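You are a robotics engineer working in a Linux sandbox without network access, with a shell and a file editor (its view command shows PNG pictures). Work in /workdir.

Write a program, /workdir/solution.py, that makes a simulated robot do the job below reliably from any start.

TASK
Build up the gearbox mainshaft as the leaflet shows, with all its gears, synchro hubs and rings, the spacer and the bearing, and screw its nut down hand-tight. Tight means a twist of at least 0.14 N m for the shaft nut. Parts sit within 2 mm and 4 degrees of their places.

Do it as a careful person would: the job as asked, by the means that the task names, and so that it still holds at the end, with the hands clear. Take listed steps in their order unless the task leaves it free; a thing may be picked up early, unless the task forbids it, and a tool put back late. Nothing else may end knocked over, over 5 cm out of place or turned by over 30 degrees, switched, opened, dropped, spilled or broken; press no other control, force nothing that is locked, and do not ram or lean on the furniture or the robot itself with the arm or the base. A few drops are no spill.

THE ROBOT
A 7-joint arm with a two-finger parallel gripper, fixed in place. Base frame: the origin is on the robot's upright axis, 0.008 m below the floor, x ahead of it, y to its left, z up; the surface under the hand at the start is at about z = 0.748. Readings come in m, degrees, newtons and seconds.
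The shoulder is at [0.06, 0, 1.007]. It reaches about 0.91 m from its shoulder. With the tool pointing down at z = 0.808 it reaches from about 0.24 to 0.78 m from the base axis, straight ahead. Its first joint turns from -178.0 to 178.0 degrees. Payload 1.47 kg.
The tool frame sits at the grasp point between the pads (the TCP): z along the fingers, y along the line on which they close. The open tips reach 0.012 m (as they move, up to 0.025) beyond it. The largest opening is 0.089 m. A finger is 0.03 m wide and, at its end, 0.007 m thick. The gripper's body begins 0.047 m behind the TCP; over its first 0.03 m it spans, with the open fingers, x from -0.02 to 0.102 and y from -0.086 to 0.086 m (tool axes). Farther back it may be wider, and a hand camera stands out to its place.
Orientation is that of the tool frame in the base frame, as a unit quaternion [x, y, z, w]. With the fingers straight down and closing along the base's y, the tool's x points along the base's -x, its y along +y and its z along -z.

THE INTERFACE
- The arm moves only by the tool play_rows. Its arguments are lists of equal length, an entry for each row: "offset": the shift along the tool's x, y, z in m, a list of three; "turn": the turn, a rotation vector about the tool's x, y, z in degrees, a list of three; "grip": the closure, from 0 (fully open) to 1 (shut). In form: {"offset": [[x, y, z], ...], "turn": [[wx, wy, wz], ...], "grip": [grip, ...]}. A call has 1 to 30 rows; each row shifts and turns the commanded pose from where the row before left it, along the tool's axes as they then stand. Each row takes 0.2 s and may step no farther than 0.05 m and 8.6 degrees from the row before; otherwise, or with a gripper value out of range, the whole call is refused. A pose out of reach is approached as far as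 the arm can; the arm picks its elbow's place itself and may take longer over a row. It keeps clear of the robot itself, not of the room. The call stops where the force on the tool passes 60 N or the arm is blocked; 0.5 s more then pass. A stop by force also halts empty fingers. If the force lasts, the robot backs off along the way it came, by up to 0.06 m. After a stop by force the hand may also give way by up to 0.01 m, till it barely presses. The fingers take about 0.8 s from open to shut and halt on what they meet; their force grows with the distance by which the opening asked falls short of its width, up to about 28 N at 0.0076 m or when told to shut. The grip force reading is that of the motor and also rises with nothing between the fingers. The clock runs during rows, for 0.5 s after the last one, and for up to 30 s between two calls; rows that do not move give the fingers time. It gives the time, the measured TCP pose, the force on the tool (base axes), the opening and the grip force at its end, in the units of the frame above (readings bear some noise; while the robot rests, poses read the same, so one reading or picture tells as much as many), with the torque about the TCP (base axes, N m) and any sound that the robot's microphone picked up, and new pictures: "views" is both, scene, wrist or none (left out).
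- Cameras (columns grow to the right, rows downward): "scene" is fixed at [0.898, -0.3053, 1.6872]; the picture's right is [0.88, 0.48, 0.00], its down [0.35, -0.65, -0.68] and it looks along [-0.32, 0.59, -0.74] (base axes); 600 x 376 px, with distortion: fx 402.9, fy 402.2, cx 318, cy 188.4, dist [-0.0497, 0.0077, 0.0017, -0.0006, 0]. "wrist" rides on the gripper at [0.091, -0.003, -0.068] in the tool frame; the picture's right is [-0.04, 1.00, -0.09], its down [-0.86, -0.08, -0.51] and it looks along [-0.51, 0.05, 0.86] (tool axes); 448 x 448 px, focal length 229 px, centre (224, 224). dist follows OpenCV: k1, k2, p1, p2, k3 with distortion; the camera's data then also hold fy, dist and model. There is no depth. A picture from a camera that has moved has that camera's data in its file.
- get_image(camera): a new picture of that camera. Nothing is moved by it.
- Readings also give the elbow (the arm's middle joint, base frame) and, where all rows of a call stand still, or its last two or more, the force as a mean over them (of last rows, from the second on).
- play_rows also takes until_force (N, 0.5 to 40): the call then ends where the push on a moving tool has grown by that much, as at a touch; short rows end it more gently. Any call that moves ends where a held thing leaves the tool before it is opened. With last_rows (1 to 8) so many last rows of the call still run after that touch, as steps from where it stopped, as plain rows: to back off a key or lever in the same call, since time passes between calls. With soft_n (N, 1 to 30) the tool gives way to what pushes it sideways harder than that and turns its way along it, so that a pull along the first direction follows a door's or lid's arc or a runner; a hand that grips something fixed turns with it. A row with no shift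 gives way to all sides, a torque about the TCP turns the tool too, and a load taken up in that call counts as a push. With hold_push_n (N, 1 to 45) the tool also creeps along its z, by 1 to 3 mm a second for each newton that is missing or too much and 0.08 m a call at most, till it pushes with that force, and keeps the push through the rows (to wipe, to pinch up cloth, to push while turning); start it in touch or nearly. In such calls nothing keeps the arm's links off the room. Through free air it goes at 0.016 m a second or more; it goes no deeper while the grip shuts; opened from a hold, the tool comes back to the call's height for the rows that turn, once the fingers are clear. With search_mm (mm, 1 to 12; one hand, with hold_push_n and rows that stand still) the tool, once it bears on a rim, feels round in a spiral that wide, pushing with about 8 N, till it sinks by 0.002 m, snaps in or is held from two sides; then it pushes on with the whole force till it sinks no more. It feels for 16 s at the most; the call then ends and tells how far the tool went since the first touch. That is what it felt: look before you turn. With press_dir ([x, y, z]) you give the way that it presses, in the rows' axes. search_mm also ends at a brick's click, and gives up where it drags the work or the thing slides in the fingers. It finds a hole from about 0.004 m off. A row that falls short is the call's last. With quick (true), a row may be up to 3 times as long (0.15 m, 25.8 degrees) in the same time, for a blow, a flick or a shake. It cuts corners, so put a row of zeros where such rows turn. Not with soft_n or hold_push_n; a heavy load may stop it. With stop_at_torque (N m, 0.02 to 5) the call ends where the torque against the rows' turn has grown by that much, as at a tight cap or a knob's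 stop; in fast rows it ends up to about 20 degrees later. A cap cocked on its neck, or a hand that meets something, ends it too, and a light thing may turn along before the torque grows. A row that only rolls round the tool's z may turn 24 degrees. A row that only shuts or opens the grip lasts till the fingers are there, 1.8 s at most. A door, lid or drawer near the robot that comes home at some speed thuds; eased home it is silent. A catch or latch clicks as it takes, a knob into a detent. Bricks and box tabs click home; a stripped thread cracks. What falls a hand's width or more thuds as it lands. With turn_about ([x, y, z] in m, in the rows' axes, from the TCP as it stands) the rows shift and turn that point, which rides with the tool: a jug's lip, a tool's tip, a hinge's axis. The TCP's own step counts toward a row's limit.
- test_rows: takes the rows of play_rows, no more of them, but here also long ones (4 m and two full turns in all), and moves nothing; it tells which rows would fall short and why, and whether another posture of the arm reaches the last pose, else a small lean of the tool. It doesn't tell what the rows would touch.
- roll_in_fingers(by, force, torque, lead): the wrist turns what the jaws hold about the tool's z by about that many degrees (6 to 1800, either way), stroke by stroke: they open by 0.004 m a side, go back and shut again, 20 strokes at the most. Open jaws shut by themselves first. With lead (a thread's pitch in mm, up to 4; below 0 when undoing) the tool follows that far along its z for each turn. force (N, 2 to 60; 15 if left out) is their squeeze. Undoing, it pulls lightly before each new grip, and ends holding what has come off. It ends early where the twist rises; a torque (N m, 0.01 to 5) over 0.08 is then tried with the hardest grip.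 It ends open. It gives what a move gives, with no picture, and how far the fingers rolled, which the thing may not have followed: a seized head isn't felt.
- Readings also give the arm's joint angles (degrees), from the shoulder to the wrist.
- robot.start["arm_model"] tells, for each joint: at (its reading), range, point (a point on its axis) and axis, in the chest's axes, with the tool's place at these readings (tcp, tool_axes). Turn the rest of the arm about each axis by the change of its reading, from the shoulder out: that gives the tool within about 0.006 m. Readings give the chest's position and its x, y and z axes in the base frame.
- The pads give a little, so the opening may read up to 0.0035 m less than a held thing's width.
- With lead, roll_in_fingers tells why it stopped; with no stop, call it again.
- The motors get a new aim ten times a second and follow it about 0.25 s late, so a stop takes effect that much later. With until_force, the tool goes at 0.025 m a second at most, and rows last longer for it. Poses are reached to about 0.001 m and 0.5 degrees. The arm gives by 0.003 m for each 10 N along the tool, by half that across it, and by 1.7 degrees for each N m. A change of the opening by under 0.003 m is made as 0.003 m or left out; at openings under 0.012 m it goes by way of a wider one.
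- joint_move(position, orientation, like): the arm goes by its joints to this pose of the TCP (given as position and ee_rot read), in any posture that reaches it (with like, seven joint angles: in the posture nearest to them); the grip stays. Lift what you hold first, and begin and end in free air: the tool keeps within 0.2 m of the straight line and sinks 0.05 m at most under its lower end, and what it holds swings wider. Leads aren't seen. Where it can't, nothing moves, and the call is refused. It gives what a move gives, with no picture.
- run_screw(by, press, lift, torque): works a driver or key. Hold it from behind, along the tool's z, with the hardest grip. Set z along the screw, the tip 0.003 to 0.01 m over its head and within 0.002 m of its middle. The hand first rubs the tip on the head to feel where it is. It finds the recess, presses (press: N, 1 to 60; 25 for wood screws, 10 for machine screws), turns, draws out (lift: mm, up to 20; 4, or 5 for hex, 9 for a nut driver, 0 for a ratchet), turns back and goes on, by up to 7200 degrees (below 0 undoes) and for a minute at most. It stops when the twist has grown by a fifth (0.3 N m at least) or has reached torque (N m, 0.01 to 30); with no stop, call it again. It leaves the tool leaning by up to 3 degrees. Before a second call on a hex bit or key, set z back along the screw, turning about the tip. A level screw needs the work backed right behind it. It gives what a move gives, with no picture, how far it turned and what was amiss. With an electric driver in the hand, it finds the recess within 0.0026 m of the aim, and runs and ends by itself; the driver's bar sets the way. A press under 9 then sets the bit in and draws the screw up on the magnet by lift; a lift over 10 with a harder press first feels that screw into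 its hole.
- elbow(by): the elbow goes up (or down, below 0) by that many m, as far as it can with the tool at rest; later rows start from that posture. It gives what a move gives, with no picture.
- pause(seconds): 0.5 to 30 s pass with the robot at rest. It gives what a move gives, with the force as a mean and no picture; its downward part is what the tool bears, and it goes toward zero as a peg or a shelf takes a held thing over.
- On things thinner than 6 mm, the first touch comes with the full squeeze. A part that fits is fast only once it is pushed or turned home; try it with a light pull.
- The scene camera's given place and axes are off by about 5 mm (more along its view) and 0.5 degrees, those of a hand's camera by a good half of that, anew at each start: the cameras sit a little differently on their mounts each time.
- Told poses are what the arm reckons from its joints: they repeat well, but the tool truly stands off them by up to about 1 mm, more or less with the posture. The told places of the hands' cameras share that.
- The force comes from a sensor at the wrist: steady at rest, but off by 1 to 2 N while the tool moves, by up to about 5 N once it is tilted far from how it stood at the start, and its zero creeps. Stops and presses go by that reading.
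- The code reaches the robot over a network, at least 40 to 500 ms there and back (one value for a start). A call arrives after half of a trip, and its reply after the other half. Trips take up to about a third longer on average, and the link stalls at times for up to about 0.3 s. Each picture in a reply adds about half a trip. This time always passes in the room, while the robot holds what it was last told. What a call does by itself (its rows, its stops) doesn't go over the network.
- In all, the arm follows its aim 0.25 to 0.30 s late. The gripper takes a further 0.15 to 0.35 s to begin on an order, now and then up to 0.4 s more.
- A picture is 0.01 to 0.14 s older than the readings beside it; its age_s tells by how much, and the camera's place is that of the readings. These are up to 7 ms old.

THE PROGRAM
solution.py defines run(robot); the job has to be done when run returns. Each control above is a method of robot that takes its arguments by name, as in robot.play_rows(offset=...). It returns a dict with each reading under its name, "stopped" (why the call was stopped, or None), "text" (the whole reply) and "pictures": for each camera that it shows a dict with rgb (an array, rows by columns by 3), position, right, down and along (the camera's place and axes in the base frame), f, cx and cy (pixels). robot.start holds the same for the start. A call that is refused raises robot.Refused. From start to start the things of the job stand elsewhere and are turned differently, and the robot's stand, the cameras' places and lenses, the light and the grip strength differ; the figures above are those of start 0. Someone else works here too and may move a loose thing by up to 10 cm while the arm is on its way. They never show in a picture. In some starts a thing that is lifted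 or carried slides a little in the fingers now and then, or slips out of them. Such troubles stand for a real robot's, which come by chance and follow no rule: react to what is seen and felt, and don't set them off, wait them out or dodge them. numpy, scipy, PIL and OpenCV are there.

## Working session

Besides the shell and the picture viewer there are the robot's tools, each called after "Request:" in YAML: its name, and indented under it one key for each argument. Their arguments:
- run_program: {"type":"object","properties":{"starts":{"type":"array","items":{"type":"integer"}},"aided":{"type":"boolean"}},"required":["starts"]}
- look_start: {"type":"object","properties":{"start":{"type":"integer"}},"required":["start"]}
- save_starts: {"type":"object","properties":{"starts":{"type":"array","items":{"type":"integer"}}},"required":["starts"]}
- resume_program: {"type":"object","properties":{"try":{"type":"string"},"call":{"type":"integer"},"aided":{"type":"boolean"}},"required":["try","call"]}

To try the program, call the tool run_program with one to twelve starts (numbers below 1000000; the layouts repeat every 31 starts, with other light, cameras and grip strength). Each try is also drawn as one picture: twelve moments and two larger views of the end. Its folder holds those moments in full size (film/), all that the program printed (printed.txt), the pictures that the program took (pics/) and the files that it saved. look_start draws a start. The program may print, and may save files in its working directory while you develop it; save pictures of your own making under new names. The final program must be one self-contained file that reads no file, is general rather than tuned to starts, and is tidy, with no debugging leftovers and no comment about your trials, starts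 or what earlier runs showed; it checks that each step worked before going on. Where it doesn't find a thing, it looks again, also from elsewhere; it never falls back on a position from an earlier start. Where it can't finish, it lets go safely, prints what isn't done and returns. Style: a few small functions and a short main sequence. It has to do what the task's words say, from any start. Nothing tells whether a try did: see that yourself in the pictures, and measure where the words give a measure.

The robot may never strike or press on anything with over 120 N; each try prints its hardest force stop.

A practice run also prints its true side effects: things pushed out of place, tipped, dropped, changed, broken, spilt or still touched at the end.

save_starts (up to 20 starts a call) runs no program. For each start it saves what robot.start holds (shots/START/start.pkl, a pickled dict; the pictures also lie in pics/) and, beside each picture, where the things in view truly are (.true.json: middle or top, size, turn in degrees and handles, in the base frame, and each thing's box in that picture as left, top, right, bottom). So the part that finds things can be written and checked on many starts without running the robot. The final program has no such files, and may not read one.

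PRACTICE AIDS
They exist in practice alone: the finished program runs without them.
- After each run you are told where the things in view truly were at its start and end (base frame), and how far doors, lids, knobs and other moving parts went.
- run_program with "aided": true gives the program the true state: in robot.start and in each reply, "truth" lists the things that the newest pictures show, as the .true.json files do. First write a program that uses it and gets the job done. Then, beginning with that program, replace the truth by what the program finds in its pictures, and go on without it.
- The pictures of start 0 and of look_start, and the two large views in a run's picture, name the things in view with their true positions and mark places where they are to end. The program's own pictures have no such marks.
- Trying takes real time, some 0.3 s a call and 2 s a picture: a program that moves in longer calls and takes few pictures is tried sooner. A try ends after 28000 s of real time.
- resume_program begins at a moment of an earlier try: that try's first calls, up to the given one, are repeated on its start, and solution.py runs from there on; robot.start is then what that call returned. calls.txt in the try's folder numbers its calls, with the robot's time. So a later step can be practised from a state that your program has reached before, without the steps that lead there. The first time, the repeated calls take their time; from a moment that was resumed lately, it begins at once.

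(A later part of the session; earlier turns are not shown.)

Request:
run_program:
  starts: [32,34,35,36,37,38,41,43,44,45]
  aided: true

```text
start 32: the program ran to its end; ended at 2230 s after 1130 calls; force stops 0; side effects: gb fourth was dropped, not set down; gb hub1 was dropped, not set down; gb hub0 was dropped, not set down; gb third was dropped, not set down; gb bearing was dropped, not set down; picture: runs/035_start32/film.png
truly, at the start (base frame, m): red ringed gear middle [0.762, 0.071, 0.757], turned -171.0 degrees; synchro ring middle [0.285, 0.745, 0.749], turned -115.0 degrees; black synchro hub middle [0.243, 0.56, 0.755], turned 45.0 degrees; synchro ring middle [0.022, 0.626, 0.749], turned 9.0 degrees; yellow ringed gear middle [0.367, 0.231, 0.761], turned -37.0 degrees; spacer collar middle [0.346, 0.343, 0.749], turned -108.0 degrees; green ringed gear middle [0.252, 0.412, 0.756], turned 129.0 degrees; synchro ring middle [0.522, 0.175, 0.749], turned -89.0 degrees; silver synchro hub middle [0.396, 0.568, 0.755], turned -48.0 degrees; synchro ring middle [0.658, 0.19, 0.749], turned 134.0 degrees; blue ringed gear middle [0.636, -0.02, 0.756], turned 127.0 degrees; ball bearing middle [0.456, 0.097, 0.751], turned 57.0 degrees; shaft nut middle [0.6, 0.263, 0.751], turned 25.0 degrees
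truly, at the end (base frame, m): red ringed gear middle [0.437, 0.353, 0.792], turned -138.0 degrees; black synchro hub middle [0.437, 0.353, 0.815], turned 72.0 degrees; yellow ringed gear middle [0.437, 0.353, 0.842], turned -33.0 degrees; green ringed gear middle [0.437, 0.353, 0.88], turned -108.0 degrees; synchro ring middle [0.438, 0.353, 0.89], turned 174.0 degrees; silver synchro hub middle [0.438, 0.353, 0.903], turned -50.0 degrees; synchro ring middle [0.437, 0.353, 0.914], turned 30.0 degrees; blue ringed gear middle [0.437, 0.353, 0.925], turned 115.0 degrees; ball bearing middle [0.519, 0.132, 0.767], turned 4.0 degrees; shaft nut middle [0.6, 0.263, 0.751], turned 25.0 degrees
[1129] Giving up: the ball bearing is not to be found lying where the hand can tak 12

start 34: the program ran to its end; ended at 2827 s after 1185 calls; force stops 0; side effects: gb ring2 was dropped, not set down; gb bearing was dropped, not set down; gb first was dropped, not set down; gb ring0 was dropped, not set down; gb ring1 was dropped, not set down; gb third was dropped, not set down; picture: runs/035_start34/film.png
truly, at the start (base frame, m): red ringed gear middle [0.816, 0.094, 0.753], turned -14.0 degrees; synchro ring middle [0.332, 0.334, 0.745], turned 48.0 degrees; black synchro hub middle [0.47, 0.168, 0.751], turned -6.0 degrees; synchro ring middle [0.804, -0.146, 0.745], turned 66.0 degrees; yellow ringed gear middle [0.656, 0.012, 0.757], turned 111.0 degrees; spacer collar middle [0.42, 0.371, 0.745], turned -145.0 degrees; green ringed gear middle [0.3, 0.535, 0.752], turned 166.0 degrees; synchro ring middle [0.509, 0.012, 0.745], turned -130.0 degrees; silver synchro hub middle [0.417, 0.287, 0.751], turned -163.0 degrees; synchro ring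 middle [0.7, -0.102, 0.745], turned -162.0 degrees; blue ringed gear middle [0.232, 0.665, 0.752], turned -93.0 degrees; ball bearing middle [0.419, 0.5, 0.747], turned 51.0 degrees; shaft nut middle [0.554, 0.105, 0.747], turned -122.0 degrees
truly, at the end (base frame, m): 
[1184] The mainshaft is built up and its nut is tight. 13

start 35: the program ran to its end; ended at 2977 s after 1321 calls; force stops 0; side effects: gb hub1 was dropped, not set down; gb ring3 was dropped, not set down; gb ring2 was dropped, not set down; gb hub0 was dropped, not set down; gb bearing was dropped, not set down; gb first was dropped, not set down; picture: runs/035_start35/film.png
truly, at the start (base frame, m): red ringed gear middle [0.708, 0.06, 0.755], turned 162.0 degrees; synchro ring middle [0.611, 0.394, 0.748], turned 31.0 degrees; black synchro hub middle [0.381, 0.642, 0.754], turned -111.0 degrees; synchro ring middle [0.563, 0.285, 0.748], turned 41.0 degrees; yellow ringed gear middle [0.334, 0.443, 0.759], turned 28.0 degrees; spacer collar middle [0.834, 0.157, 0.748], turned 98.0 degrees; green ringed gear middle [0.7, 0.235, 0.755], turned 144.0 degrees; synchro ring middle [0.709, 0.43, 0.748], turned -125.0 degrees; silver synchro hub middle [0.202, 0.537, 0.754], turned -35.0 degrees; synchro ring middle [0.206, 0.662, 0.748], turned 82.0 degrees; blue ringed gear middle [0.426, 0.297, 0.755], turned -172.0 degrees; ball bearing middle [0.515, 0.2, 0.75], turned 30.0 degrees; shaft nut middle [0.248, 0.757, 0.75], turned 133.0 degrees
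truly, at the end (base frame, m): red ringed gear middle [0.487, 0.401, 0.789], turned 178.0 degrees; yellow ringed gear middle [0.487, 0.402, 0.838], turned 64.0 degrees; green ringed gear middle [0.487, 0.402, 0.876], turned -74.0 degrees; silver synchro hub middle [0.487, 0.401, 0.898], turned -106.0 degrees; blue ringed gear middle [0.487, 0.402, 0.92], turned -114.0 degrees; ball bearing middle [0.487, 0.402, 0.938], turned -19.0 degrees; shaft nut middle [0.486, 0.402, 0.952], turned -44.0 degrees
[1319] The mainshaft is built up and its nut is tight. 13

start 36: the program ran to its end; ended at 1083 s after 451 calls; force stops 0; side effects: gb first was dropped, not set down; gb hub0 was dropped, not set down; gb ring2 was dropped, not set down; picture: runs/035_start36/film.png
truly, at the start (base frame, m): red ringed gear middle [0.467, 0.516, 0.763], turned -4.0 degrees; synchro ring middle [0.591, 0.075, 0.755], turned -102.0 degrees; black synchro hub middle [0.468, 0.17, 0.761], turned 164.0 degrees; synchro ring middle [0.544, 0.419, 0.755], turned -153.0 degrees; yellow ringed gear middle [0.634, 0.18, 0.767], turned -170.0 degrees; spacer collar middle [0.461, 0.347, 0.755], turned -57.0 degrees; green ringed gear middle [0.329, 0.319, 0.762], turned -48.0 degrees; synchro ring middle [0.09, 0.693, 0.755], turned 12.0 degrees; silver synchro hub middle [0.076, 0.56, 0.761], turned 97.0 degrees; synchro ring middle [0.415, 0.239, 0.755], turned -82.0 degrees; blue ringed gear middle [0.533, 0.294, 0.762], turned -122.0 degrees; ball bearing middle [-0.062, 0.64, 0.757], turned 142.0 degrees; shaft nut middle [0.162, 0.484, 0.757], turned 63.0 degrees
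truly, at the end (base frame, m): red ringed gear middle [0.328, 0.46, 0.8], turned 14.0 degrees; synchro ring middle [0.591, 0.075, 0.755], turned -102.0 degrees; black synchro hub middle [0.472, 0.688, 0.761], turned -157.0 degrees; synchro ring middle [0.544, 0.419, 0.755], turned -153.0 degrees; yellow ringed gear middle [0.634, 0.18, 0.767], turned -170.0 degrees; spacer collar middle [0.461, 0.347, 0.755], turned -57.0 degrees; green ringed gear middle [0.329, 0.319, 0.762], turned -48.0 degrees; synchro ring middle [0.328, 0.46, 0.811], turned 39.0 degrees; silver synchro hub middle [0.076, 0.56, 0.761], turned 97.0 degrees; synchro ring middle [0.415, 0.239, 0.755], turned -82.0 degrees; blue ringed gear middle [0.533, 0.294, 0.762], turned -122.0 degrees; ball bearing middle [-0.062, 0.64, 0.757], turned 142.0 degrees; shaft nut middle [0.162, 0.484, 0.757], turned 63.0 degrees; mainshaft chart middle [0.754, 0.586, 0.882], turned -49.0 degrees; leaflet middle [0.396, 0.915, 0.884], turned -28.0 degrees
[450] Giving up: the black hub did not get to its seat 3

start 37: the program ran to its end; ended at 3249 s after 1482 calls; force stops 0; side effects: gb first was dropped, not set down; gb hub0 was dropped, not set down; gb second was dropped, not set down; picture: runs/035_start37/film.png
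truly, at the start (base frame, m): red ringed gear middle [0.501, 0.046, 0.747], turned 118.0 degrees; synchro ring middle [0.291, 0.315, 0.739], turned -28.0 degrees; black synchro hub middle [0.583, -0.07, 0.745], turned -173.0 degrees; synchro ring middle [0.151, 0.504, 0.739], turned 107.0 degrees; yellow ringed gear middle [0.558, 0.276, 0.751], turned 162.0 degrees; spacer collar middle [0.432, 0.231, 0.739], turned 48.0 degrees; green ringed gear middle [0.302, 0.626, 0.746], turned 29.0 degrees; synchro ring middle [0.364, 0.18, 0.739], turned 25.0 degrees; silver synchro hub middle [0.633, 0.043, 0.745], turned 127.0 degrees; synchro ring middle [0.49, 0.398, 0.739], turned -30.0 degrees; blue ringed gear middle [0.314, 0.421, 0.746], turned -141.0 degrees; ball bearing middle [0.185, 0.724, 0.741], turned -151.0 degrees; shaft nut middle [0.228, 0.404, 0.741], turned 40.0 degrees
truly, at the end (base frame, m): red ringed gear middle [0.412, 0.352, 0.783], turned -150.0 degrees; synchro ring middle [0.412, 0.352, 0.818], turned -2.0 degrees; black synchro hub middle [0.412, 0.352, 0.806], turned -120.0 degrees; synchro ring middle [0.412, 0.352, 0.794], turned -150.0 degrees; yellow ringed gear middle [0.525, 0.465, 0.751], turned -108.0 degrees; spacer collar middle [0.432, 0.231, 0.739], turned 48.0 degrees; green ringed gear middle [0.302, 0.626, 0.746], turned 29.0 degrees; silver synchro hub middle [0.633, 0.043, 0.745], turned 127.0 degrees; synchro ring middle [0.447, 0.472, 0.739], turned -31.0 degrees; blue ringed gear middle [0.314, 0.419, 0.746], turned -140.0 degrees; ball bearing middle [0.185, 0.724, 0.741], turned -151.0 degrees; shaft nut middle [0.228, 0.404, 0.741], turned 40.0 degrees; leaflet middle [0.459, 0.729, 0.872], turned -57.0 degrees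; mainshaft chart middle [0.8, 0.302, 0.873], turned -53.0 degrees
[1481] Giving up: the yellow gear did not get to its seat 5

start 38: the program ran to its end; ended at 3094 s after 1403 calls; force stops 0; side effects: gb fourth was dropped, not set down; gb bearing was dropped, not set down; gb first was dropped, not set down; gb ring1 was dropped, not set down; gb ring3 was dropped, not set down; gb second was dropped, not set down; picture: runs/035_start38/film.png
truly, at the start (base frame, m): red ringed gear middle [0.264, 0.266, 0.758], turned 10.0 degrees; synchro ring middle [0.705, 0.187, 0.75], turned -150.0 degrees; black synchro hub middle [0.91, 0.022, 0.756], turned 92.0 degrees; synchro ring middle [0.404, 0.3, 0.75], turned -90.0 degrees; yellow ringed gear middle [0.543, 0.078, 0.762], turned -51.0 degrees; spacer collar middle [0.734, 0.117, 0.75], turned 68.0 degrees; green ringed gear middle [0.327, 0.4, 0.757], turned -115.0 degrees; synchro ring middle [0.145, 0.404, 0.75], turned 107.0 degrees; silver synchro hub middle [0.836, 0.05, 0.756], turned -155.0 degrees; synchro ring middle [0.71, -0.03, 0.75], turned 73.0 degrees; blue ringed gear middle [0.441, 0.164, 0.757], turned -82.0 degrees; ball bearing middle [0.874, 0.16, 0.752], turned 14.0 degrees; shaft nut middle [0.618, 0.336, 0.752], turned 138.0 degrees
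truly, at the end (base frame, m): red ringed gear middle [0.56, 0.233, 0.793], turned -105.0 degrees; synchro ring middle [0.56, 0.234, 0.892], turned -131.0 degrees; black synchro hub middle [0.56, 0.233, 0.816], turned -154.0 degrees; synchro ring middle [0.56, 0.233, 0.804], turned -64.0 degrees; yellow ringed gear middle [0.56, 0.233, 0.844], turned -128.0 degrees; green ringed gear middle [0.56, 0.233, 0.882], turned -68.0 degrees; synchro ring middle [0.56, 0.234, 0.828], turned 122.0 degrees; silver synchro hub middle [0.56, 0.233, 0.905], turned -152.0 degrees; synchro ring middle [0.56, 0.233, 0.917], turned 62.0 degrees; blue ringed gear middle [0.56, 0.233, 0.928], turned -107.0 degrees; ball bearing middle [0.56, 0.233, 0.947], turned 13.0 degrees; shaft nut middle [0.56, 0.233, 0.962], turned 7.0 degrees
[1403] The mainshaft is built up and its nut is tight. 13

start 41: the program ran to its end; ended at 2677 s after 1244 calls; force stops 0; side effects: gb spacer was dropped, not set down; gb ring0 was dropped, not set down; gb bearing was dropped, not set down; gb ring3 was dropped, not set down; gb second was dropped, not set down; gb fourth was dropped, not set down; picture: runs/035_start41/film.png
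truly, at the start (base frame, m): red ringed gear middle [0.549, -0.426, 0.757], turned 96.0 degrees; synchro ring middle [0.315, -0.646, 0.749], turned 148.0 degrees; black synchro hub middle [0.679, -0.33, 0.755], turned 102.0 degrees; synchro ring middle [0.431, -0.365, 0.749], turned 131.0 degrees; yellow ringed gear middle [0.143, -0.587, 0.762], turned -121.0 degrees; spacer collar middle [0.398, -0.278, 0.749], turned 42.0 degrees; green ringed gear middle [0.064, -0.651, 0.757], turned 46.0 degrees; synchro ring middle [0.239, -0.432, 0.749], turned -70.0 degrees; silver synchro hub middle [0.63, -0.235, 0.755], turned -100.0 degrees; synchro ring middle [0.104, -0.495, 0.749], turned 80.0 degrees; blue ringed gear middle [-0.04, -0.734, 0.757], turned -41.0 degrees; ball bearing middle [0.46, -0.468, 0.751], turned 57.0 degrees; shaft nut middle [0.463, -0.312, 0.751], turned 119.0 degrees
truly, at the end (base frame, m): red ringed gear middle [0.307, -0.538, 0.796], turned 93.0 degrees; synchro ring middle [0.307, -0.538, 0.808], turned 104.0 degrees; black synchro hub middle [0.307, -0.538, 0.822], turned 93.0 degrees; synchro ring middle [0.308, -0.538, 0.835], turned -135.0 degrees; yellow ringed gear middle [0.307, -0.539, 0.852], turned -94.0 degrees; green ringed gear middle [0.308, -0.538, 0.895], turned 19.0 degrees; silver synchro hub middle [0.308, -0.538, 0.92], turned -87.0 degrees; synchro ring middle [0.308, -0.538, 0.933], turned 32.0 degrees; blue ringed gear middle [0.307, -0.538, 0.946], turned 146.0 degrees; ball bearing middle [1.257, -0.137, 0.768], turned 15.0 degrees; shaft nut middle [0.463, -0.312, 0.751], turned 119.0 degrees
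[1239] Giving up: the ball bearing is not to be found lying where the hand can tak 12

start 43: the program ran to its end; ended at 2417 s after 1111 calls; force stops 0; side effects: gb ring1 was dropped, not set down; gb hub0 was dropped, not set down; gb ring2 was dropped, not set down; gb second was dropped, not set down; gb spacer was dropped, not set down; gb first was dropped, not set down; picture: runs/035_start43/film.png
truly, at the start (base frame, m): red ringed gear middle [0.616, -0.266, 0.759], turned 45.0 degrees; synchro ring middle [0.424, 0.009, 0.751], turned 153.0 degrees; black synchro hub middle [0.673, 0.13, 0.757], turned -154.0 degrees; synchro ring middle [0.228, 0.478, 0.751], turned 87.0 degrees; yellow ringed gear middle [0.224, 0.351, 0.763], turned -89.0 degrees; spacer collar middle [0.18, 0.288, 0.751], turned 127.0 degrees; green ringed gear middle [0.322, 0.259, 0.758], turned 178.0 degrees; synchro ring middle [0.496, 0.315, 0.751], turned -179.0 degrees; silver synchro hub middle [0.327, 0.407, 0.757], turned -103.0 degrees; synchro ring middle [0.614, 0.191, 0.751], turned 73.0 degrees; blue ringed gear middle [0.378, 0.094, 0.758], turned 54.0 degrees; ball bearing middle [0.471, -0.07, 0.753], turned -76.0 degrees; shaft nut middle [0.659, -0.011, 0.753], turned -175.0 degrees
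truly, at the end (base frame, m): red ringed gear middle [0.44, 0.216, 0.796], turned 175.0 degrees; synchro ring middle [0.424, 0.009, 0.751], turned 153.0 degrees; yellow ringed gear middle [0.44, 0.216, 0.849], turned 101.0 degrees; spacer collar middle [0.364, 0.289, 0.764], turned 9.0 degrees; green ringed gear middle [0.321, 0.259, 0.758], turned 178.0 degrees; silver synchro hub middle [0.327, 0.407, 0.757], turned -103.0 degrees; synchro ring middle [0.614, 0.191, 0.751], turned 73.0 degrees; blue ringed gear middle [0.378, 0.094, 0.758], turned 54.0 degrees; ball bearing middle [0.471, -0.07, 0.753], turned -76.0 degrees; shaft nut middle [0.659, -0.011, 0.753], turned -175.0 degrees; leaflet middle [0.572, 0.627, 0.875], turned -55.0 degrees
[1109] Giving up: the spacer collar is not to be found lying where the hand can ta 6

start 44: the program ran to its end; ended at 2363 s after 1145 calls; force stops 0; side effects: gb hub0 was dropped, not set down; gb bearing was dropped, not set down; gb second was dropped, not set down; gb ring2 was dropped, not set down; gb hub1 was dropped, not set down; gb first was dropped, not set down; picture: runs/035_start44/film.png
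truly, at the start (base frame, m): red ringed gear middle [0.531, -0.178, 0.747], turned 90.0 degrees; synchro ring middle [0.637, -0.24, 0.739], turned 173.0 degrees; black synchro hub middle [0.499, 0.305, 0.745], turned -91.0 degrees; synchro ring middle [0.38, 0.548, 0.739], turned -111.0 degrees; yellow ringed gear middle [0.621, 0.496, 0.751], turned -117.0 degrees; spacer collar middle [0.389, 0.398, 0.739], turned 133.0 degrees; green ringed gear middle [0.713, 0.098, 0.746], turned -106.0 degrees; synchro ring middle [0.48, -0.076, 0.739], turned -163.0 degrees; silver synchro hub middle [0.565, -0.059, 0.745], turned 163.0 degrees; synchro ring middle [0.668, -0.007, 0.739], turned -81.0 degrees; blue ringed gear middle [0.487, 0.028, 0.746], turned -125.0 degrees; ball bearing middle [0.445, 0.114, 0.741], turned 130.0 degrees; shaft nut middle [0.832, -0.08, 0.741], turned -178.0 degrees
truly, at the end (base frame, m): red ringed gear middle [0.575, 0.113, 0.782], turned -173.0 degrees; synchro ring middle [0.575, 0.113, 0.906], turned 151.0 degrees; yellow ringed gear middle [0.575, 0.113, 0.833], turned -90.0 degrees; green ringed gear middle [0.575, 0.113, 0.871], turned -113.0 degrees; silver synchro hub middle [0.575, 0.113, 0.894], turned 163.0 degrees; blue ringed gear middle [0.575, 0.113, 0.917], turned 130.0 degrees; ball bearing middle [0.575, 0.113, 0.936], turned -141.0 degrees; shaft nut middle [0.575, 0.113, 0.951], turned 154.0 degrees
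[1145] The mainshaft is built up and its nut is tight. 13

start 45: the program ran to its end; ended at 2259 s after 1080 calls; force stops 0; side effects: gb ring3 on the floor; gb second was dropped, not set down; gb spacer was dropped, not set down; gb hub1 was dropped, not set down; gb third was dropped, not set down; gb ring3 was dropped, not set down; picture: runs/035_start45/film.png
truly, at the start (base frame, m): red ringed gear middle [0.428, 0.326, 0.76], turned -149.0 degrees; synchro ring middle [0.405, 0.424, 0.751], turned 74.0 degrees; black synchro hub middle [0.246, 0.506, 0.758], turned -89.0 degrees; synchro ring middle [0.699, 0.055, 0.751], turned 29.0 degrees; yellow ringed gear middle [0.694, -0.2, 0.764], turned 93.0 degrees; spacer collar middle [0.224, 0.402, 0.751], turned 44.0 degrees; green ringed gear middle [0.594, 0.294, 0.759], turned 164.0 degrees; synchro ring middle [0.872, -0.034, 0.751], turned 79.0 degrees; silver synchro hub middle [0.608, -0.078, 0.758], turned -80.0 degrees; synchro ring middle [0.479, 0.044, 0.751], turned -88.0 degrees; blue ringed gear middle [0.674, 0.194, 0.759], turned -175.0 degrees; ball bearing middle [0.568, 0.408, 0.754], turned -41.0 degrees; shaft nut middle [0.421, 0.108, 0.754], turned -72.0 degrees
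truly, at the end (base frame, m): red ringed gear middle [0.549, 0.181, 0.799], turned -64.0 degrees; yellow ringed gear middle [0.549, 0.181, 0.855], turned 150.0 degrees; green ringed gear middle [0.55, 0.18, 0.897], turned -123.0 degrees; silver synchro hub middle [0.55, 0.181, 0.923], turned -57.0 degrees; blue ringed gear middle [0.674, 0.194, 0.759], turned -175.0 degrees; ball bearing middle [0.568, 0.408, 0.754], turned -41.0 degrees; shaft nut middle [0.421, 0.108, 0.754], turned -72.0 degrees; leaflet middle [0.678, 0.616, 0.879], turned -55.0 degrees
[1079] Giving up: the synchro ring is not to be found lying where the hand can tak 9
```

```bash
cd /workdir && ls src dev runs | head -150 && wc -l src/*
```

```text
dev:
benches.pkl
d0.py
d1.py
d10.py
d2.py
d3.py
d4.py
d5.py
d6.py
d7.py
d8.py
d9.py
final.sh
geo.py
k1.py
lastsab.sh
lib0.py
lib1.py
lint.py
m1.py
mk.sh
mkresume.py
p1.py
p2.py
p3.py
p4.py
p5.py
pics_at.py
prof.pkl
s1.png
s2.png
s3.png
sab.sh
sheet.py
stats.py
stats2.py
strays.pkl
sub.py
t_collect.py
t_drop.py
t_log.py
t_nut.py
t_nut2.py
t_one.py
t_red.py
t_ref.py
t_sab.py
t_stray.py
t_x.py
v1.py
v2.py

runs:
002_start1
004_start0
005_start0
006_start0
007_start0
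008_start0
009_start10
009_start11
009_start3
009_start7
009_start8
009_start9
012_start7
013_start1
013_start10
013_start11
013_start2
013_start3
013_start4
013_start5
013_start6
013_start8
013_start9
014_start0
014_start5
015_start0
015_start5
016_start0
016_start5
017_start5
018_start5
019_start5
020_start0
020_start10
020_start2
020_start4
020_start6
020_start7
021_start2
022_start0
022_start10
022_start12
022_start13
022_start14
022_start15
022_start2
022_start7
023_start16
023_start17
023_start18
023_start19
023_start20
023_start21
024_start10
024_start14
024_start19
025_start125
025_start127
025_start145
025_start146
025_start147
025_start148
025_start149
025_start150
025_start151
025_start152
025_start153
025_start154
026_start11
026_start22
026_start4
026_start5
026_start8
026_start9
027_start4
028_start4
029_start5
030_start11
030_start4
030_start5
031_start11
031_start16
031_start4
031_start5
031_start7
031_start8
032_start146
032_start150
032_start153
032_start160
032_start163
032_start164
032_start166
032_start171
032_start172
032_start173
   81 src/a_head.py
  175 src/b_arm.py
  175 src/c_plan.py
  146 src/d_see.py
  267 src/e_find.py
  279 src/f_fit.py
   43 src/g_main.py
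 1166 total
```

```bash
cd /workdir && cat src/a_head.py src/b_arm.py src/c_plan.py
```

```text
"""Build up the gearbox mainshaft as its leaflet shows, and tighten the nut.

The hand's camera finds the stand and the parts; the heights and the shaft's axis are felt.
The shaft is longer than the fingers, so a part is held by the fingers' corners with the hand
leaning, and is led down to its seat that way.

A pose is [x, y, z, heading, lean]: the TCP, the direction in which the camera stands out, and
how far the wrist leans to that side (degrees). The jaws always close along a level line.
"""
from collections import Counter, namedtuple
from contextlib import contextmanager, suppress
from copy import copy
from itertools import product

import cv2
import numpy as np
from scipy import ndimage, optimize
from scipy.spatial.transform import Rotation

MM = 0.001
UP = np.array([0.0, 0.0, 1.0])
SHOULDER = np.array([0.06, 0.0, 0.0])
MAST = 103.0            # the first joint's angle at which the upper arm nears the robot's mast
OPEN = 0.089            # the jaws' largest opening
SPARE = 0.009           # how much wider than a part they open
BENCH_GUESS = 0.748     # the bench's height until it has been felt
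TRAVEL = 0.36           # height over the bench at which the hand clears the shaft and the boards
LIFT = 0.055            # how far a part is lifted to pass over the others
CARRY_LEAN = 42.0       # the hand's body passes the shaft, and the camera stays off the bench
LOOKS = [(0.185, -30), (0.185, -45), (0.185, -10), (0.26, -30), (0.26, -45), (0.36, -30)]   # height and lean
TOUCH = 4.0             # N
TIGHT = 0.3             # N m
TRIES = 8

# Greenness, blueness and lightness against the mat.
TONES = {"hole": (-0.1, 0, -2.2), "black": (-0.15, 0, -1.6), "dark": (-0.1, 0, -0.8), "steel": (-0.15, 0, -0.4),
         "shade": (0, 0, -0.5), "red": (-0.6, -1.1, -0.4), "yellow": (0.25, -1.5, 0.1), "green": (0.35, 0.2, -0.5),
         "blue": (-0.25, 1, -0.4), "brass": (0.1, -1, -0.6), "orange": (-0.3, -1.3, -0.4)}

# The drawing, in mm at nominal size; the shaft's felt height gives the true scale. The jaws take a
# part by the diameter "hold", with their corners "hold_at" over its underside. "bands" is how it
# looks from above, from the middle out to each radius.
SHAFT_HEIGHT = 231.5
Part = namedtuple("Part", "name radius height hold hold_at lean bands")
RED = Part("red gear", 42, 26, 44, 19.5, 42, {15.5: "hole", 18.5: "steel", 21: "red", 23.5: "steel", 30: "dark",
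                                              37: "red", 41: "steel"})
YELLOW = Part("yellow gear", 37, 34, 74, 9, 45, {13.5: "hole", 16: "steel", 22.5: "yellow", 27.5: "dark",
                                                 34: "yellow", 38: "dark"})
GREEN = Part("green gear", 33.5, 25, 67, 0, 41, {12.5: "hole", 15.5: "steel", 21: "green", 23.5: "steel", 32: "dark"})
BLUE = Part("blue gear", 29.5, 25, 59, 9, 42, {9.5: "hole", 19.5: "steel", 26: "blue", 30: "dark"})
BLACK = Part("black hub", 30, 22, 60, 3, 43, {14.5: "hole", 23: "steel", 28.5: "black"})
SILVER = Part("silver hub", 30, 22, 60, 3, 42, {12: "hole", 30: "steel"})
RING = Part("synchro ring", 27.5, 10, 54, 0, 42, {19: "shade", 25.5: "brass"})
SPACER = Part("spacer collar", 19, 10, 38, 0, 42, {6: "dark", 17.5: "black"})
BEARING = Part("ball bearing", 23.5, 14, 47, 0, 42, {9.5: "hole", 13: "steel", 19: "orange", 24: "steel"})
NUT = Part("shaft nut", 15.5, 14, 27, 2, 0, {7: "hole", 14: "brass"})
PARTS = [RED, YELLOW, GREEN, BLUE, BLACK, SILVER, RING, SPACER, BEARING, NUT]
# The leaflet's order, with the height of each part's underside over the bench.
STACK = [(RED, 36), (RING, 55), (BLACK, 62), (RING, 80), (YELLOW, 84), (SPACER, 118), (GREEN, 128),
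         (RING, 146), (SILVER, 153), (RING, 171), (BLUE, 175), (BEARING, 200), (NUT, 215)]
PRESS_FIT = 10.5        # the bearing has to be pressed for so much of its way
PITCH = 2.0


class Trouble(Exception):
    """A step did not work."""


class Lost(Exception):
    """A part is nowhere to be seen."""


@contextmanager
def reporting(subject):
    """Print the trouble that a step meets, and go on after it."""
    try:
        yield
    except Trouble as trouble:
        print(f"{subject}: {trouble}")


# ---------------------------------------------------------------- poses and the arm

def level(heading):
    return np.array([np.cos(np.radians(heading)), np.sin(np.radians(heading)), 0.0])


def bearing(point):
    """The direction from the shoulder to a point."""
    return np.degrees(np.arctan2(point[1] - SHOULDER[1], point[0] - SHOULDER[0]))


def apart(a, b):
    """Distance as seen from above."""
    return np.linalg.norm(np.asarray(a)[..., :2] - np.asarray(b)[..., :2], axis=-1)


def axes(pose):
    """The tool's axes, as columns."""
    out, lean = level(pose[3]), np.radians(pose[4])
    return np.column_stack([np.cos(lean) * out - np.sin(lean) * UP, level(pose[3] - 90),
                            -np.sin(lean) * out - np.cos(lean) * UP])


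def shifted(pose, by):
    return pose + np.r_[by, 0, 0]


def tip_length(width):
    """How far the fingers reach beyond the TCP at an opening."""
    return np.interp(width, [0, 0.027, 0.049, 0.067, 0.08, OPEN], [24.4, 25.1, 22.7, 19.6, 15.7, 12.4]) * MM


def corners_at(point, heading, lean, width):
    """The pose that has the fingers' lowest corners on either side of a point."""
    pose = np.r_[point, heading, lean]
    return shifted(pose, -axes(pose) @ [0.015 * np.sign(lean), 0, tip_length(width)])


def between(poses, step, turn):
    """Evenly spaced poses along a route, without its first."""
    out = []
    for a, b in zip(poses, poses[1:]):
        count = max(np.linalg.norm((b - a)[:3]) / step, np.linalg.norm((b - a)[3:]) / turn)
        out += list(np.linspace(a, b, int(np.ceil(count)) + 1)[1:])
    return out or poses[-1:]


class Arm:
    """The robot, with the pose and the opening that it was last told."""

    def __init__(self, robot):
        self.robot, self.width = robot, OPEN
        self.model = {key: np.array(value, float) for key, value in robot.start["arm_model"].items()}
        self.limits = self.model["range"] + [4, -4]
        self.limits[0, 1], self.limits[3] = MAST, (29, 155)
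        self.chest = np.array(robot.start["chest position"])
        self.pose = np.zeros(5)
        self.read(robot.start)
        self.adopt()
        self.camera = self.rot.T @ (robot.start["pictures"]["wrist"]["position"] - self.position)

    def read(self, reply):
        self.reply, self.position = reply, np.array(reply["position"])
        self.joints, self.opening = np.array(reply["joint angles"], float), reply["gripper_width"]

    def call(self, control, **arguments):
        """Use one of the robot's controls. Gives why it stopped or fell short, or None."""
        try:
            self.read(control(**arguments))
        except self.robot.Refused as refusal:
            raise Trouble(refusal) from None
        return self.reply["stopped"] or ("out of reach" if "out of reach" in self.reply["text"] else None)

    def adopt(self):
        """Go on from the measured pose, after a move that ended somewhere of its own."""
        self.rot = Rotation.from_quat(self.reply["ee_rot"]).as_matrix()
        heading = np.degrees(np.arctan2(self.rot[0, 1], -self.rot[1, 1]))
        heading = self.pose[3] + (heading - self.pose[3] + 180) % 360 - 180
        self.pose = np.r_[self.position, heading, np.degrees(np.arctan2(-self.rot[2, 0], -self.rot[2, 2]))]

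    def swing(self, pose, joints):
        """Go to a pose by the joints, high over the bench."""
        why = self.call(self.robot.joint_move, position=pose[:3].tolist(), like=list(map(float, joints)),
                        orientation=Rotation.from_matrix(axes(pose)).as_quat().tolist())
        self.pose, self.rot = pose, axes(pose)
        if why:
            self.adopt()
            raise Trouble(why)

    def play(self, poses, **options):
        """Pass through poses, a row for each. Gives why it stopped, or None."""
        for first in range(0, len(poses), 30):
            rows = [self.pose] + poses[first:first + 30]
            rots = [self.rot] + [axes(pose) for pose in rows[1:]]
            why = self.call(
                self.robot.play_rows,
                offset=[(rot.T @ (b - a)[:3]).tolist() for rot, a, b in zip(rots, rows, rows[1:])],
                turn=[Rotation.from_matrix(a.T @ b).as_rotvec(degrees=True).tolist() for a, b in zip(rots, rots[1:])],
                grip=[float(1 - self.width / OPEN)] * (len(rows) - 1), **options)
            self.pose, self.rot = rows[-1], rots[-1]
            if why:
                return why
        return None

    def move(self, *route, step=0.04, turn=7.5):
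        why = self.play(between([self.pose, *route], step, turn))
        if why:
            self.adopt()
            raise Trouble(why)
        if self.relieve():
            raise Trouble("something holds the hand back")

    def relieve(self):
        """Stop pushing if the hand is held back from its aim. Gives whether it was."""
        held_back = np.linalg.norm(self.position - self.pose[:3]) > 0.008
        if held_back:
            self.play(between([self.pose, np.r_[self.position, self.pose[3:]]], 0.01, 1))
        return held_back

    def settle(self, pose):
        """Go to a pose in free air, and correct what the arm misses it by."""
        self.move(pose, step=0.02)
        for _ in range(2):
            if np.linalg.norm(self.position - pose[:3]) > 0.5 * MM:
                self.pose = np.r_[self.position, pose[3:]]
                self.move(pose)

    def feel(self, by, force=TOUCH, step=0.003):
        """Shift in a straight line until it takes a force (None: the robot's own limit). Gives whether it did."""
        start, way = self.pose, by / np.linalg.norm(by)
        why = self.play(between([start, shifted(start, by)], step, 1), **{"until_force": force} if force else {})
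        if why:
            self.pose = shifted(start, way * (way @ (self.position - start[:3])))
        return why is not None or self.relieve()

    def jaws(self, width):
        self.width = min(width, OPEN)
        self.play([self.pose] * 2)

    def side(self):
        """Whether the camera stands out to the left (1) or to the right (-1)."""
        return 1 if self.joints[6] < 0 else -1

    def corner_height(self):
        return self.position[2] - corners_at(np.zeros(3), *self.pose[3:], self.opening)[2]

    def picture(self):
        self.play([self.pose] * 2, views="wrist")
        return self.reply["pictures"]["wrist"]

    def links(self, joints):
        """The TCP, the tool's axes, and a point on each joint's axis with its direction."""
        model = self.model
        turns = Rotation.from_rotvec(model["axis"] * (joints - model["at"])[:, None], degrees=True).as_matrix()
        rot, origin, points, directions = np.eye(3), self.chest, [], []
        for turn, point, axis in zip(turns, model["point"], model["axis"]):
            points.append(origin + rot @ point)
            directions.append(rot @ axis)
            origin, rot = origin + rot @ (point - turn @ point), rot @ turn
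        return origin + rot @ model["tcp"], rot @ model["tool_axes"].T, np.array(points), np.array(directions)

    def solve(self, joints, pose, ease=np.ones(7)):
        """The joint angles near these that give a pose, or None. ease weights each joint's share."""
        goal = axes(pose)
        for _ in range(25):
            tcp, rot, points, directions = self.links(joints)
            miss = np.r_[pose[:3] - tcp, Rotation.from_matrix(goal @ rot.T).as_rotvec()]
            if np.abs(miss).max() < 1e-3:
                return joints if np.all((self.limits[:, 0] < joints) & (joints < self.limits[:, 1])) else None
            jacobian = np.vstack([np.cross(directions, tcp - points).T, directions.T]) * ease
            change = ease * np.degrees(jacobian.T @ np.linalg.solve(jacobian @ jacobian.T + 1e-4 * np.eye(6), miss))
            joints = joints + change * min(1, 20 / np.abs(change).max())
        return None


# ---------------------------------------------------------------- keeping clear of things

Thing = namedtuple("Thing", "place part turn")
Approach = namedtuple("Approach", "route first_joints last_joints room")


class Bench:
    """What is known of the bench."""

    def __init__(self):
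        self.z = BENCH_GUESS
        self.unit = 1.1 * MM              # true length of a mm of the drawing; generous until felt
        self.shaft = None                 # the foot of the shaft's axis
        self.plate = None                 # the corners of the stand's plate
        self.to_do = list(STACK)          # the parts that are not on the shaft yet
        self.things = []                  # loose things; part is None where it isn't known
        self.fence = np.empty((0, 3))     # the mat's far border, from which the boards slope back
        self.free = np.empty((0, 3))      # places well inside the mat
        self.squint = 0j                  # the camera's error in a close look, at heading 0

    def on_shaft(self, height):
        return np.r_[self.shaft[:2], self.z + height * self.unit]

    def forget(self, place):
        self.things = [thing for thing in self.things if apart(thing.place, place) > 0.025]

    def room_at(self, place):
        """The distance to the nearest loose thing's middle."""
        return min((apart(thing.place, place) for thing in self.things), default=1)

    def free_places(self, near):
        """Places with nothing round them, the nearest and easiest to reach first."""
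        places = [place for place in self.free if apart(place, self.shaft) > 0.15 and self.room_at(place) > 0.1]
        places.sort(key=lambda place: apart(place, near) + 2 * abs(apart(place, SHOULDER) - 0.5))
        return [np.r_[place[:2], self.z] for place in places]

    def missing(self):
        """The names of the parts that are still needed and have no known place."""
        known = Counter(thing.part.name for thing in self.things if thing.part)
        return list(Counter(part.name for part, _ in self.to_do) - known)

    def obstacles(self, but=None, boards=True):
        """Upright cylinders (x, y, radius, top), without the thing at a place."""
        sized = [(self.shaft, 14, SHAFT_HEIGHT), (self.shaft, 34, 36), (self.shaft, 55, 8)]
        sized += [(place, 0, 8) for place in np.linspace(self.plate, np.roll(self.plate, 1, 0), 12).reshape(-1, 2)]
        sized += [(self.shaft, part.radius, seat + part.height) for part, seat in STACK[:-len(self.to_do)]]
        sized += [(thing.place, *((thing.part.radius, thing.part.height) if thing.part else (40, 34)))
                  for thing in self.things if but is None or apart(thing.place, but) > 0.025]
        sized += [(place + back * level(bearing(place)), 0, top) for place in self.fence if boards
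                  for back, top in ((0, 90), (0.018, 180), (0.036, 300))]
        return np.array([[*place[:2], radius * self.unit, self.z + top * self.unit] for place, radius, top in sized])


def spheres(arm, joints, pose, width):
    """Middles and radii of balls that cover the hand, its camera and the forearm."""
    tip, half = tip_length(width), width / 2
    side = [(x, half + 0.004, tip - back, 0.005) for x in (-0.011, 0, 0.011) for back in (0.004, 0.014, 0.026)]
    side += [(0, half + 0.012, tip - 0.05, 0.02), (0, 0.6 * half + 0.034, -0.065, 0.026), (0, 0.022, -0.068, 0.024)]
    hand = np.array(side + [(x, -y, z, r) for x, y, z, r in side]
                    + [(0, 0, -back, 0.055) for back in (0.11, 0.16, 0.21, 0.25)]
                    + [(*(arm.camera + share * np.array([-0.05, 0, -0.07])), 0.018) for share in (0.1, 0.4, 0.7)])
    points, directions = arm.links(joints)[2:]
    forearm = points[5] - np.outer([0, 0.06, 0.12, 0.18, 0.24, 0.3], directions[4])
    return np.vstack([pose[:3] + hand[:, :3] @ axes(pose).T, forearm]), np.r_[hand[:, 3], [0.075] * len(forearm)]


def rehearse(arm, joints, route, width, obstacles, load=0.0):
    """The joint angles at a route's end and the least room on the way, or (None, -1). load: a held part's radius."""
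    room = 1.0
    for pose in [route[0]] + between(route, 0.025, 8):
        before, joints = joints, arm.solve(joints, pose)
        if joints is None or np.abs(joints - before).max() > 25:
            return None, -1
        middles, radii = spheres(arm, joints, pose, width)
        middles, radii = np.vstack([middles, pose[:3] + (load - 0.025) * UP]), np.r_[radii, load]
        beside = np.maximum(apart(middles[:, None], obstacles) - obstacles[:, 2], 0)
        over = np.maximum(middles[:, 2:] - obstacles[:, 3], 0)
        room = min(room, (np.hypot(beside, over) - radii[:, None]).min())
        if room < 0:
            return None, -1
    return joints, room


def plan_approach(arm, bench, pose, width, but=None):
    """A clear way down to a pose from travelling height, or None."""
    outward = bearing(pose)
    aside = pose[3] - outward
    joints = np.array([outward, 30, 0, 100, -pose[4] * np.sin(np.radians(aside)), 55, -aside])
    joints = arm.solve(joints, pose, ease=np.array([1, 1, 0.2, 1, 1, 1, 1]))
    if joints is None:
        return None
    for inward in (0, 0.08, 0.18):
        high = shifted(pose, (bench.z + TRAVEL - pose[2]) * UP - inward * level(outward))
        route = [high, shifted(pose, LIFT * UP), pose]
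        first_joints, room = rehearse(arm, joints, route[::-1], width, bench.obstacles(but))
        if room > 0:
            return Approach(route, first_joints, joints, room)
    return None


def plan_carry(arm, bench, goal, load):
    """A clear route for a held part, or None: over as few things as can be, rising away from the bench's edges."""
    start, things, obstacles = arm.pose, bench.obstacles(boards=False), bench.obstacles()

    def risk(a, b, least=0.0):
        points = np.linspace(*np.broadcast_arrays(a[..., :2], b[..., :2]), 16)
        over = (apart(points[..., None, :], things) < things[:, 2] + load + 0.01).any(-1)
        return (0.1 + over.mean(0)) * (least + apart(a, b))

    def pose_at(place, height, like):
        return np.r_[place[:2], height, like[3] + bearing(place) - bearing(like), like[4]]

    detour = apart(bench.free, start) + apart(bench.free, goal) - apart(start, goal)
    spots = np.vstack([start[:3], bench.free[detour < 0.3]])
    low = risk(start, spots)[:, None] + risk(spots[:, None], spots)
    high = risk(spots, spots, 0.3) + 2 * risk(spots, goal) + abs(apart(spots, SHOULDER) - apart(goal, SHOULDER)) / 3
    for foot in [*np.argsort(low.min(0) + high)[:30], 0]:
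        for like, height in product((goal, start), (goal[2], goal[2] + 0.07)):
            route = [pose_at(spots[low[:, foot].argmin()], start[2], start), pose_at(spots[foot], start[2], like),
                     pose_at(spots[foot], height, like), pose_at(goal, height, goal), goal]
            if rehearse(arm, arm.joints, [start] + route, arm.opening, obstacles, load)[1] > 0.003:
                return route
    return None


def comfort(approach):
    """How good an approach is: roomy, with the elbow half bent and the wrist not straight."""
    joints = approach.last_joints
    return (min(approach.room, 0.012) / 0.004 - ((joints[3] - 95) / 60) ** 2 - (joints[6] / 175) ** 2
            - max(0, 1 - abs(joints[5]) / 30))


def within_reach(arm, pose):
    """A pose, drawn in toward the shoulder if the arm does not reach it."""
    nearer = (shifted(pose, -inward * level(bearing(pose))) for inward in np.arange(0, 0.25, 0.02))
    return next((pose for pose in nearer if arm.solve(arm.joints, pose) is not None), pose)


def way_up(arm, bench, pose):
    """The route to travelling height: straight up as far as the arm reaches, and only then inward."""
    route = between([pose, np.r_[pose[:2], bench.z + TRAVEL, pose[3:]]], 0.025, 1)
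    return route[:2] + [within_reach(arm, pose) for pose in route[2:]]


def rise(arm, bench):
    if arm.pose[2] < bench.z + TRAVEL - 0.02:
        arm.move(*way_up(arm, bench, arm.pose))


def carry(arm, bench, goal, part):
    """Bring the held part to a pose; over the top of everything if there is no lower way."""
    route = plan_carry(arm, bench, goal, part.radius * bench.unit)
    log('  route', route and [apart(arm.pose, goal), apart(route[0], goal), apart(route[1], goal), route[2][2] - goal[2]])
    arm.move(*route or [*way_up(arm, bench, arm.pose), *way_up(arm, bench, goal)[::-1], goal])


def travel(arm, bench, pose, joints):
    """Go to a pose high over the bench; if the arm won't go there at once, turn the hand upright at half reach."""
    rise(arm, bench)
    with suppress(Trouble):
        return arm.swing(pose, joints)
    outward = min(bearing(pose), MAST - 15)
    place = SHOULDER + 0.45 * level(outward) + (bench.z + TRAVEL) * UP
    with suppress(Trouble):
        arm.swing(np.r_[place, outward, 0], [outward, 0, 0, 80, 0, 90, 0])
    return arm.move(np.r_[place, arm.pose[3] + outward - bearing(arm.pose), 0], np.r_[place, pose[3], 0], pose)


def come_down(arm, bench, approach, width):
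    """Bring the hand to just over an approach's end."""
    travel(arm, bench, approach.route[0], approach.first_joints)
    arm.width = min(width, OPEN)
    arm.move(approach.route[1])
```

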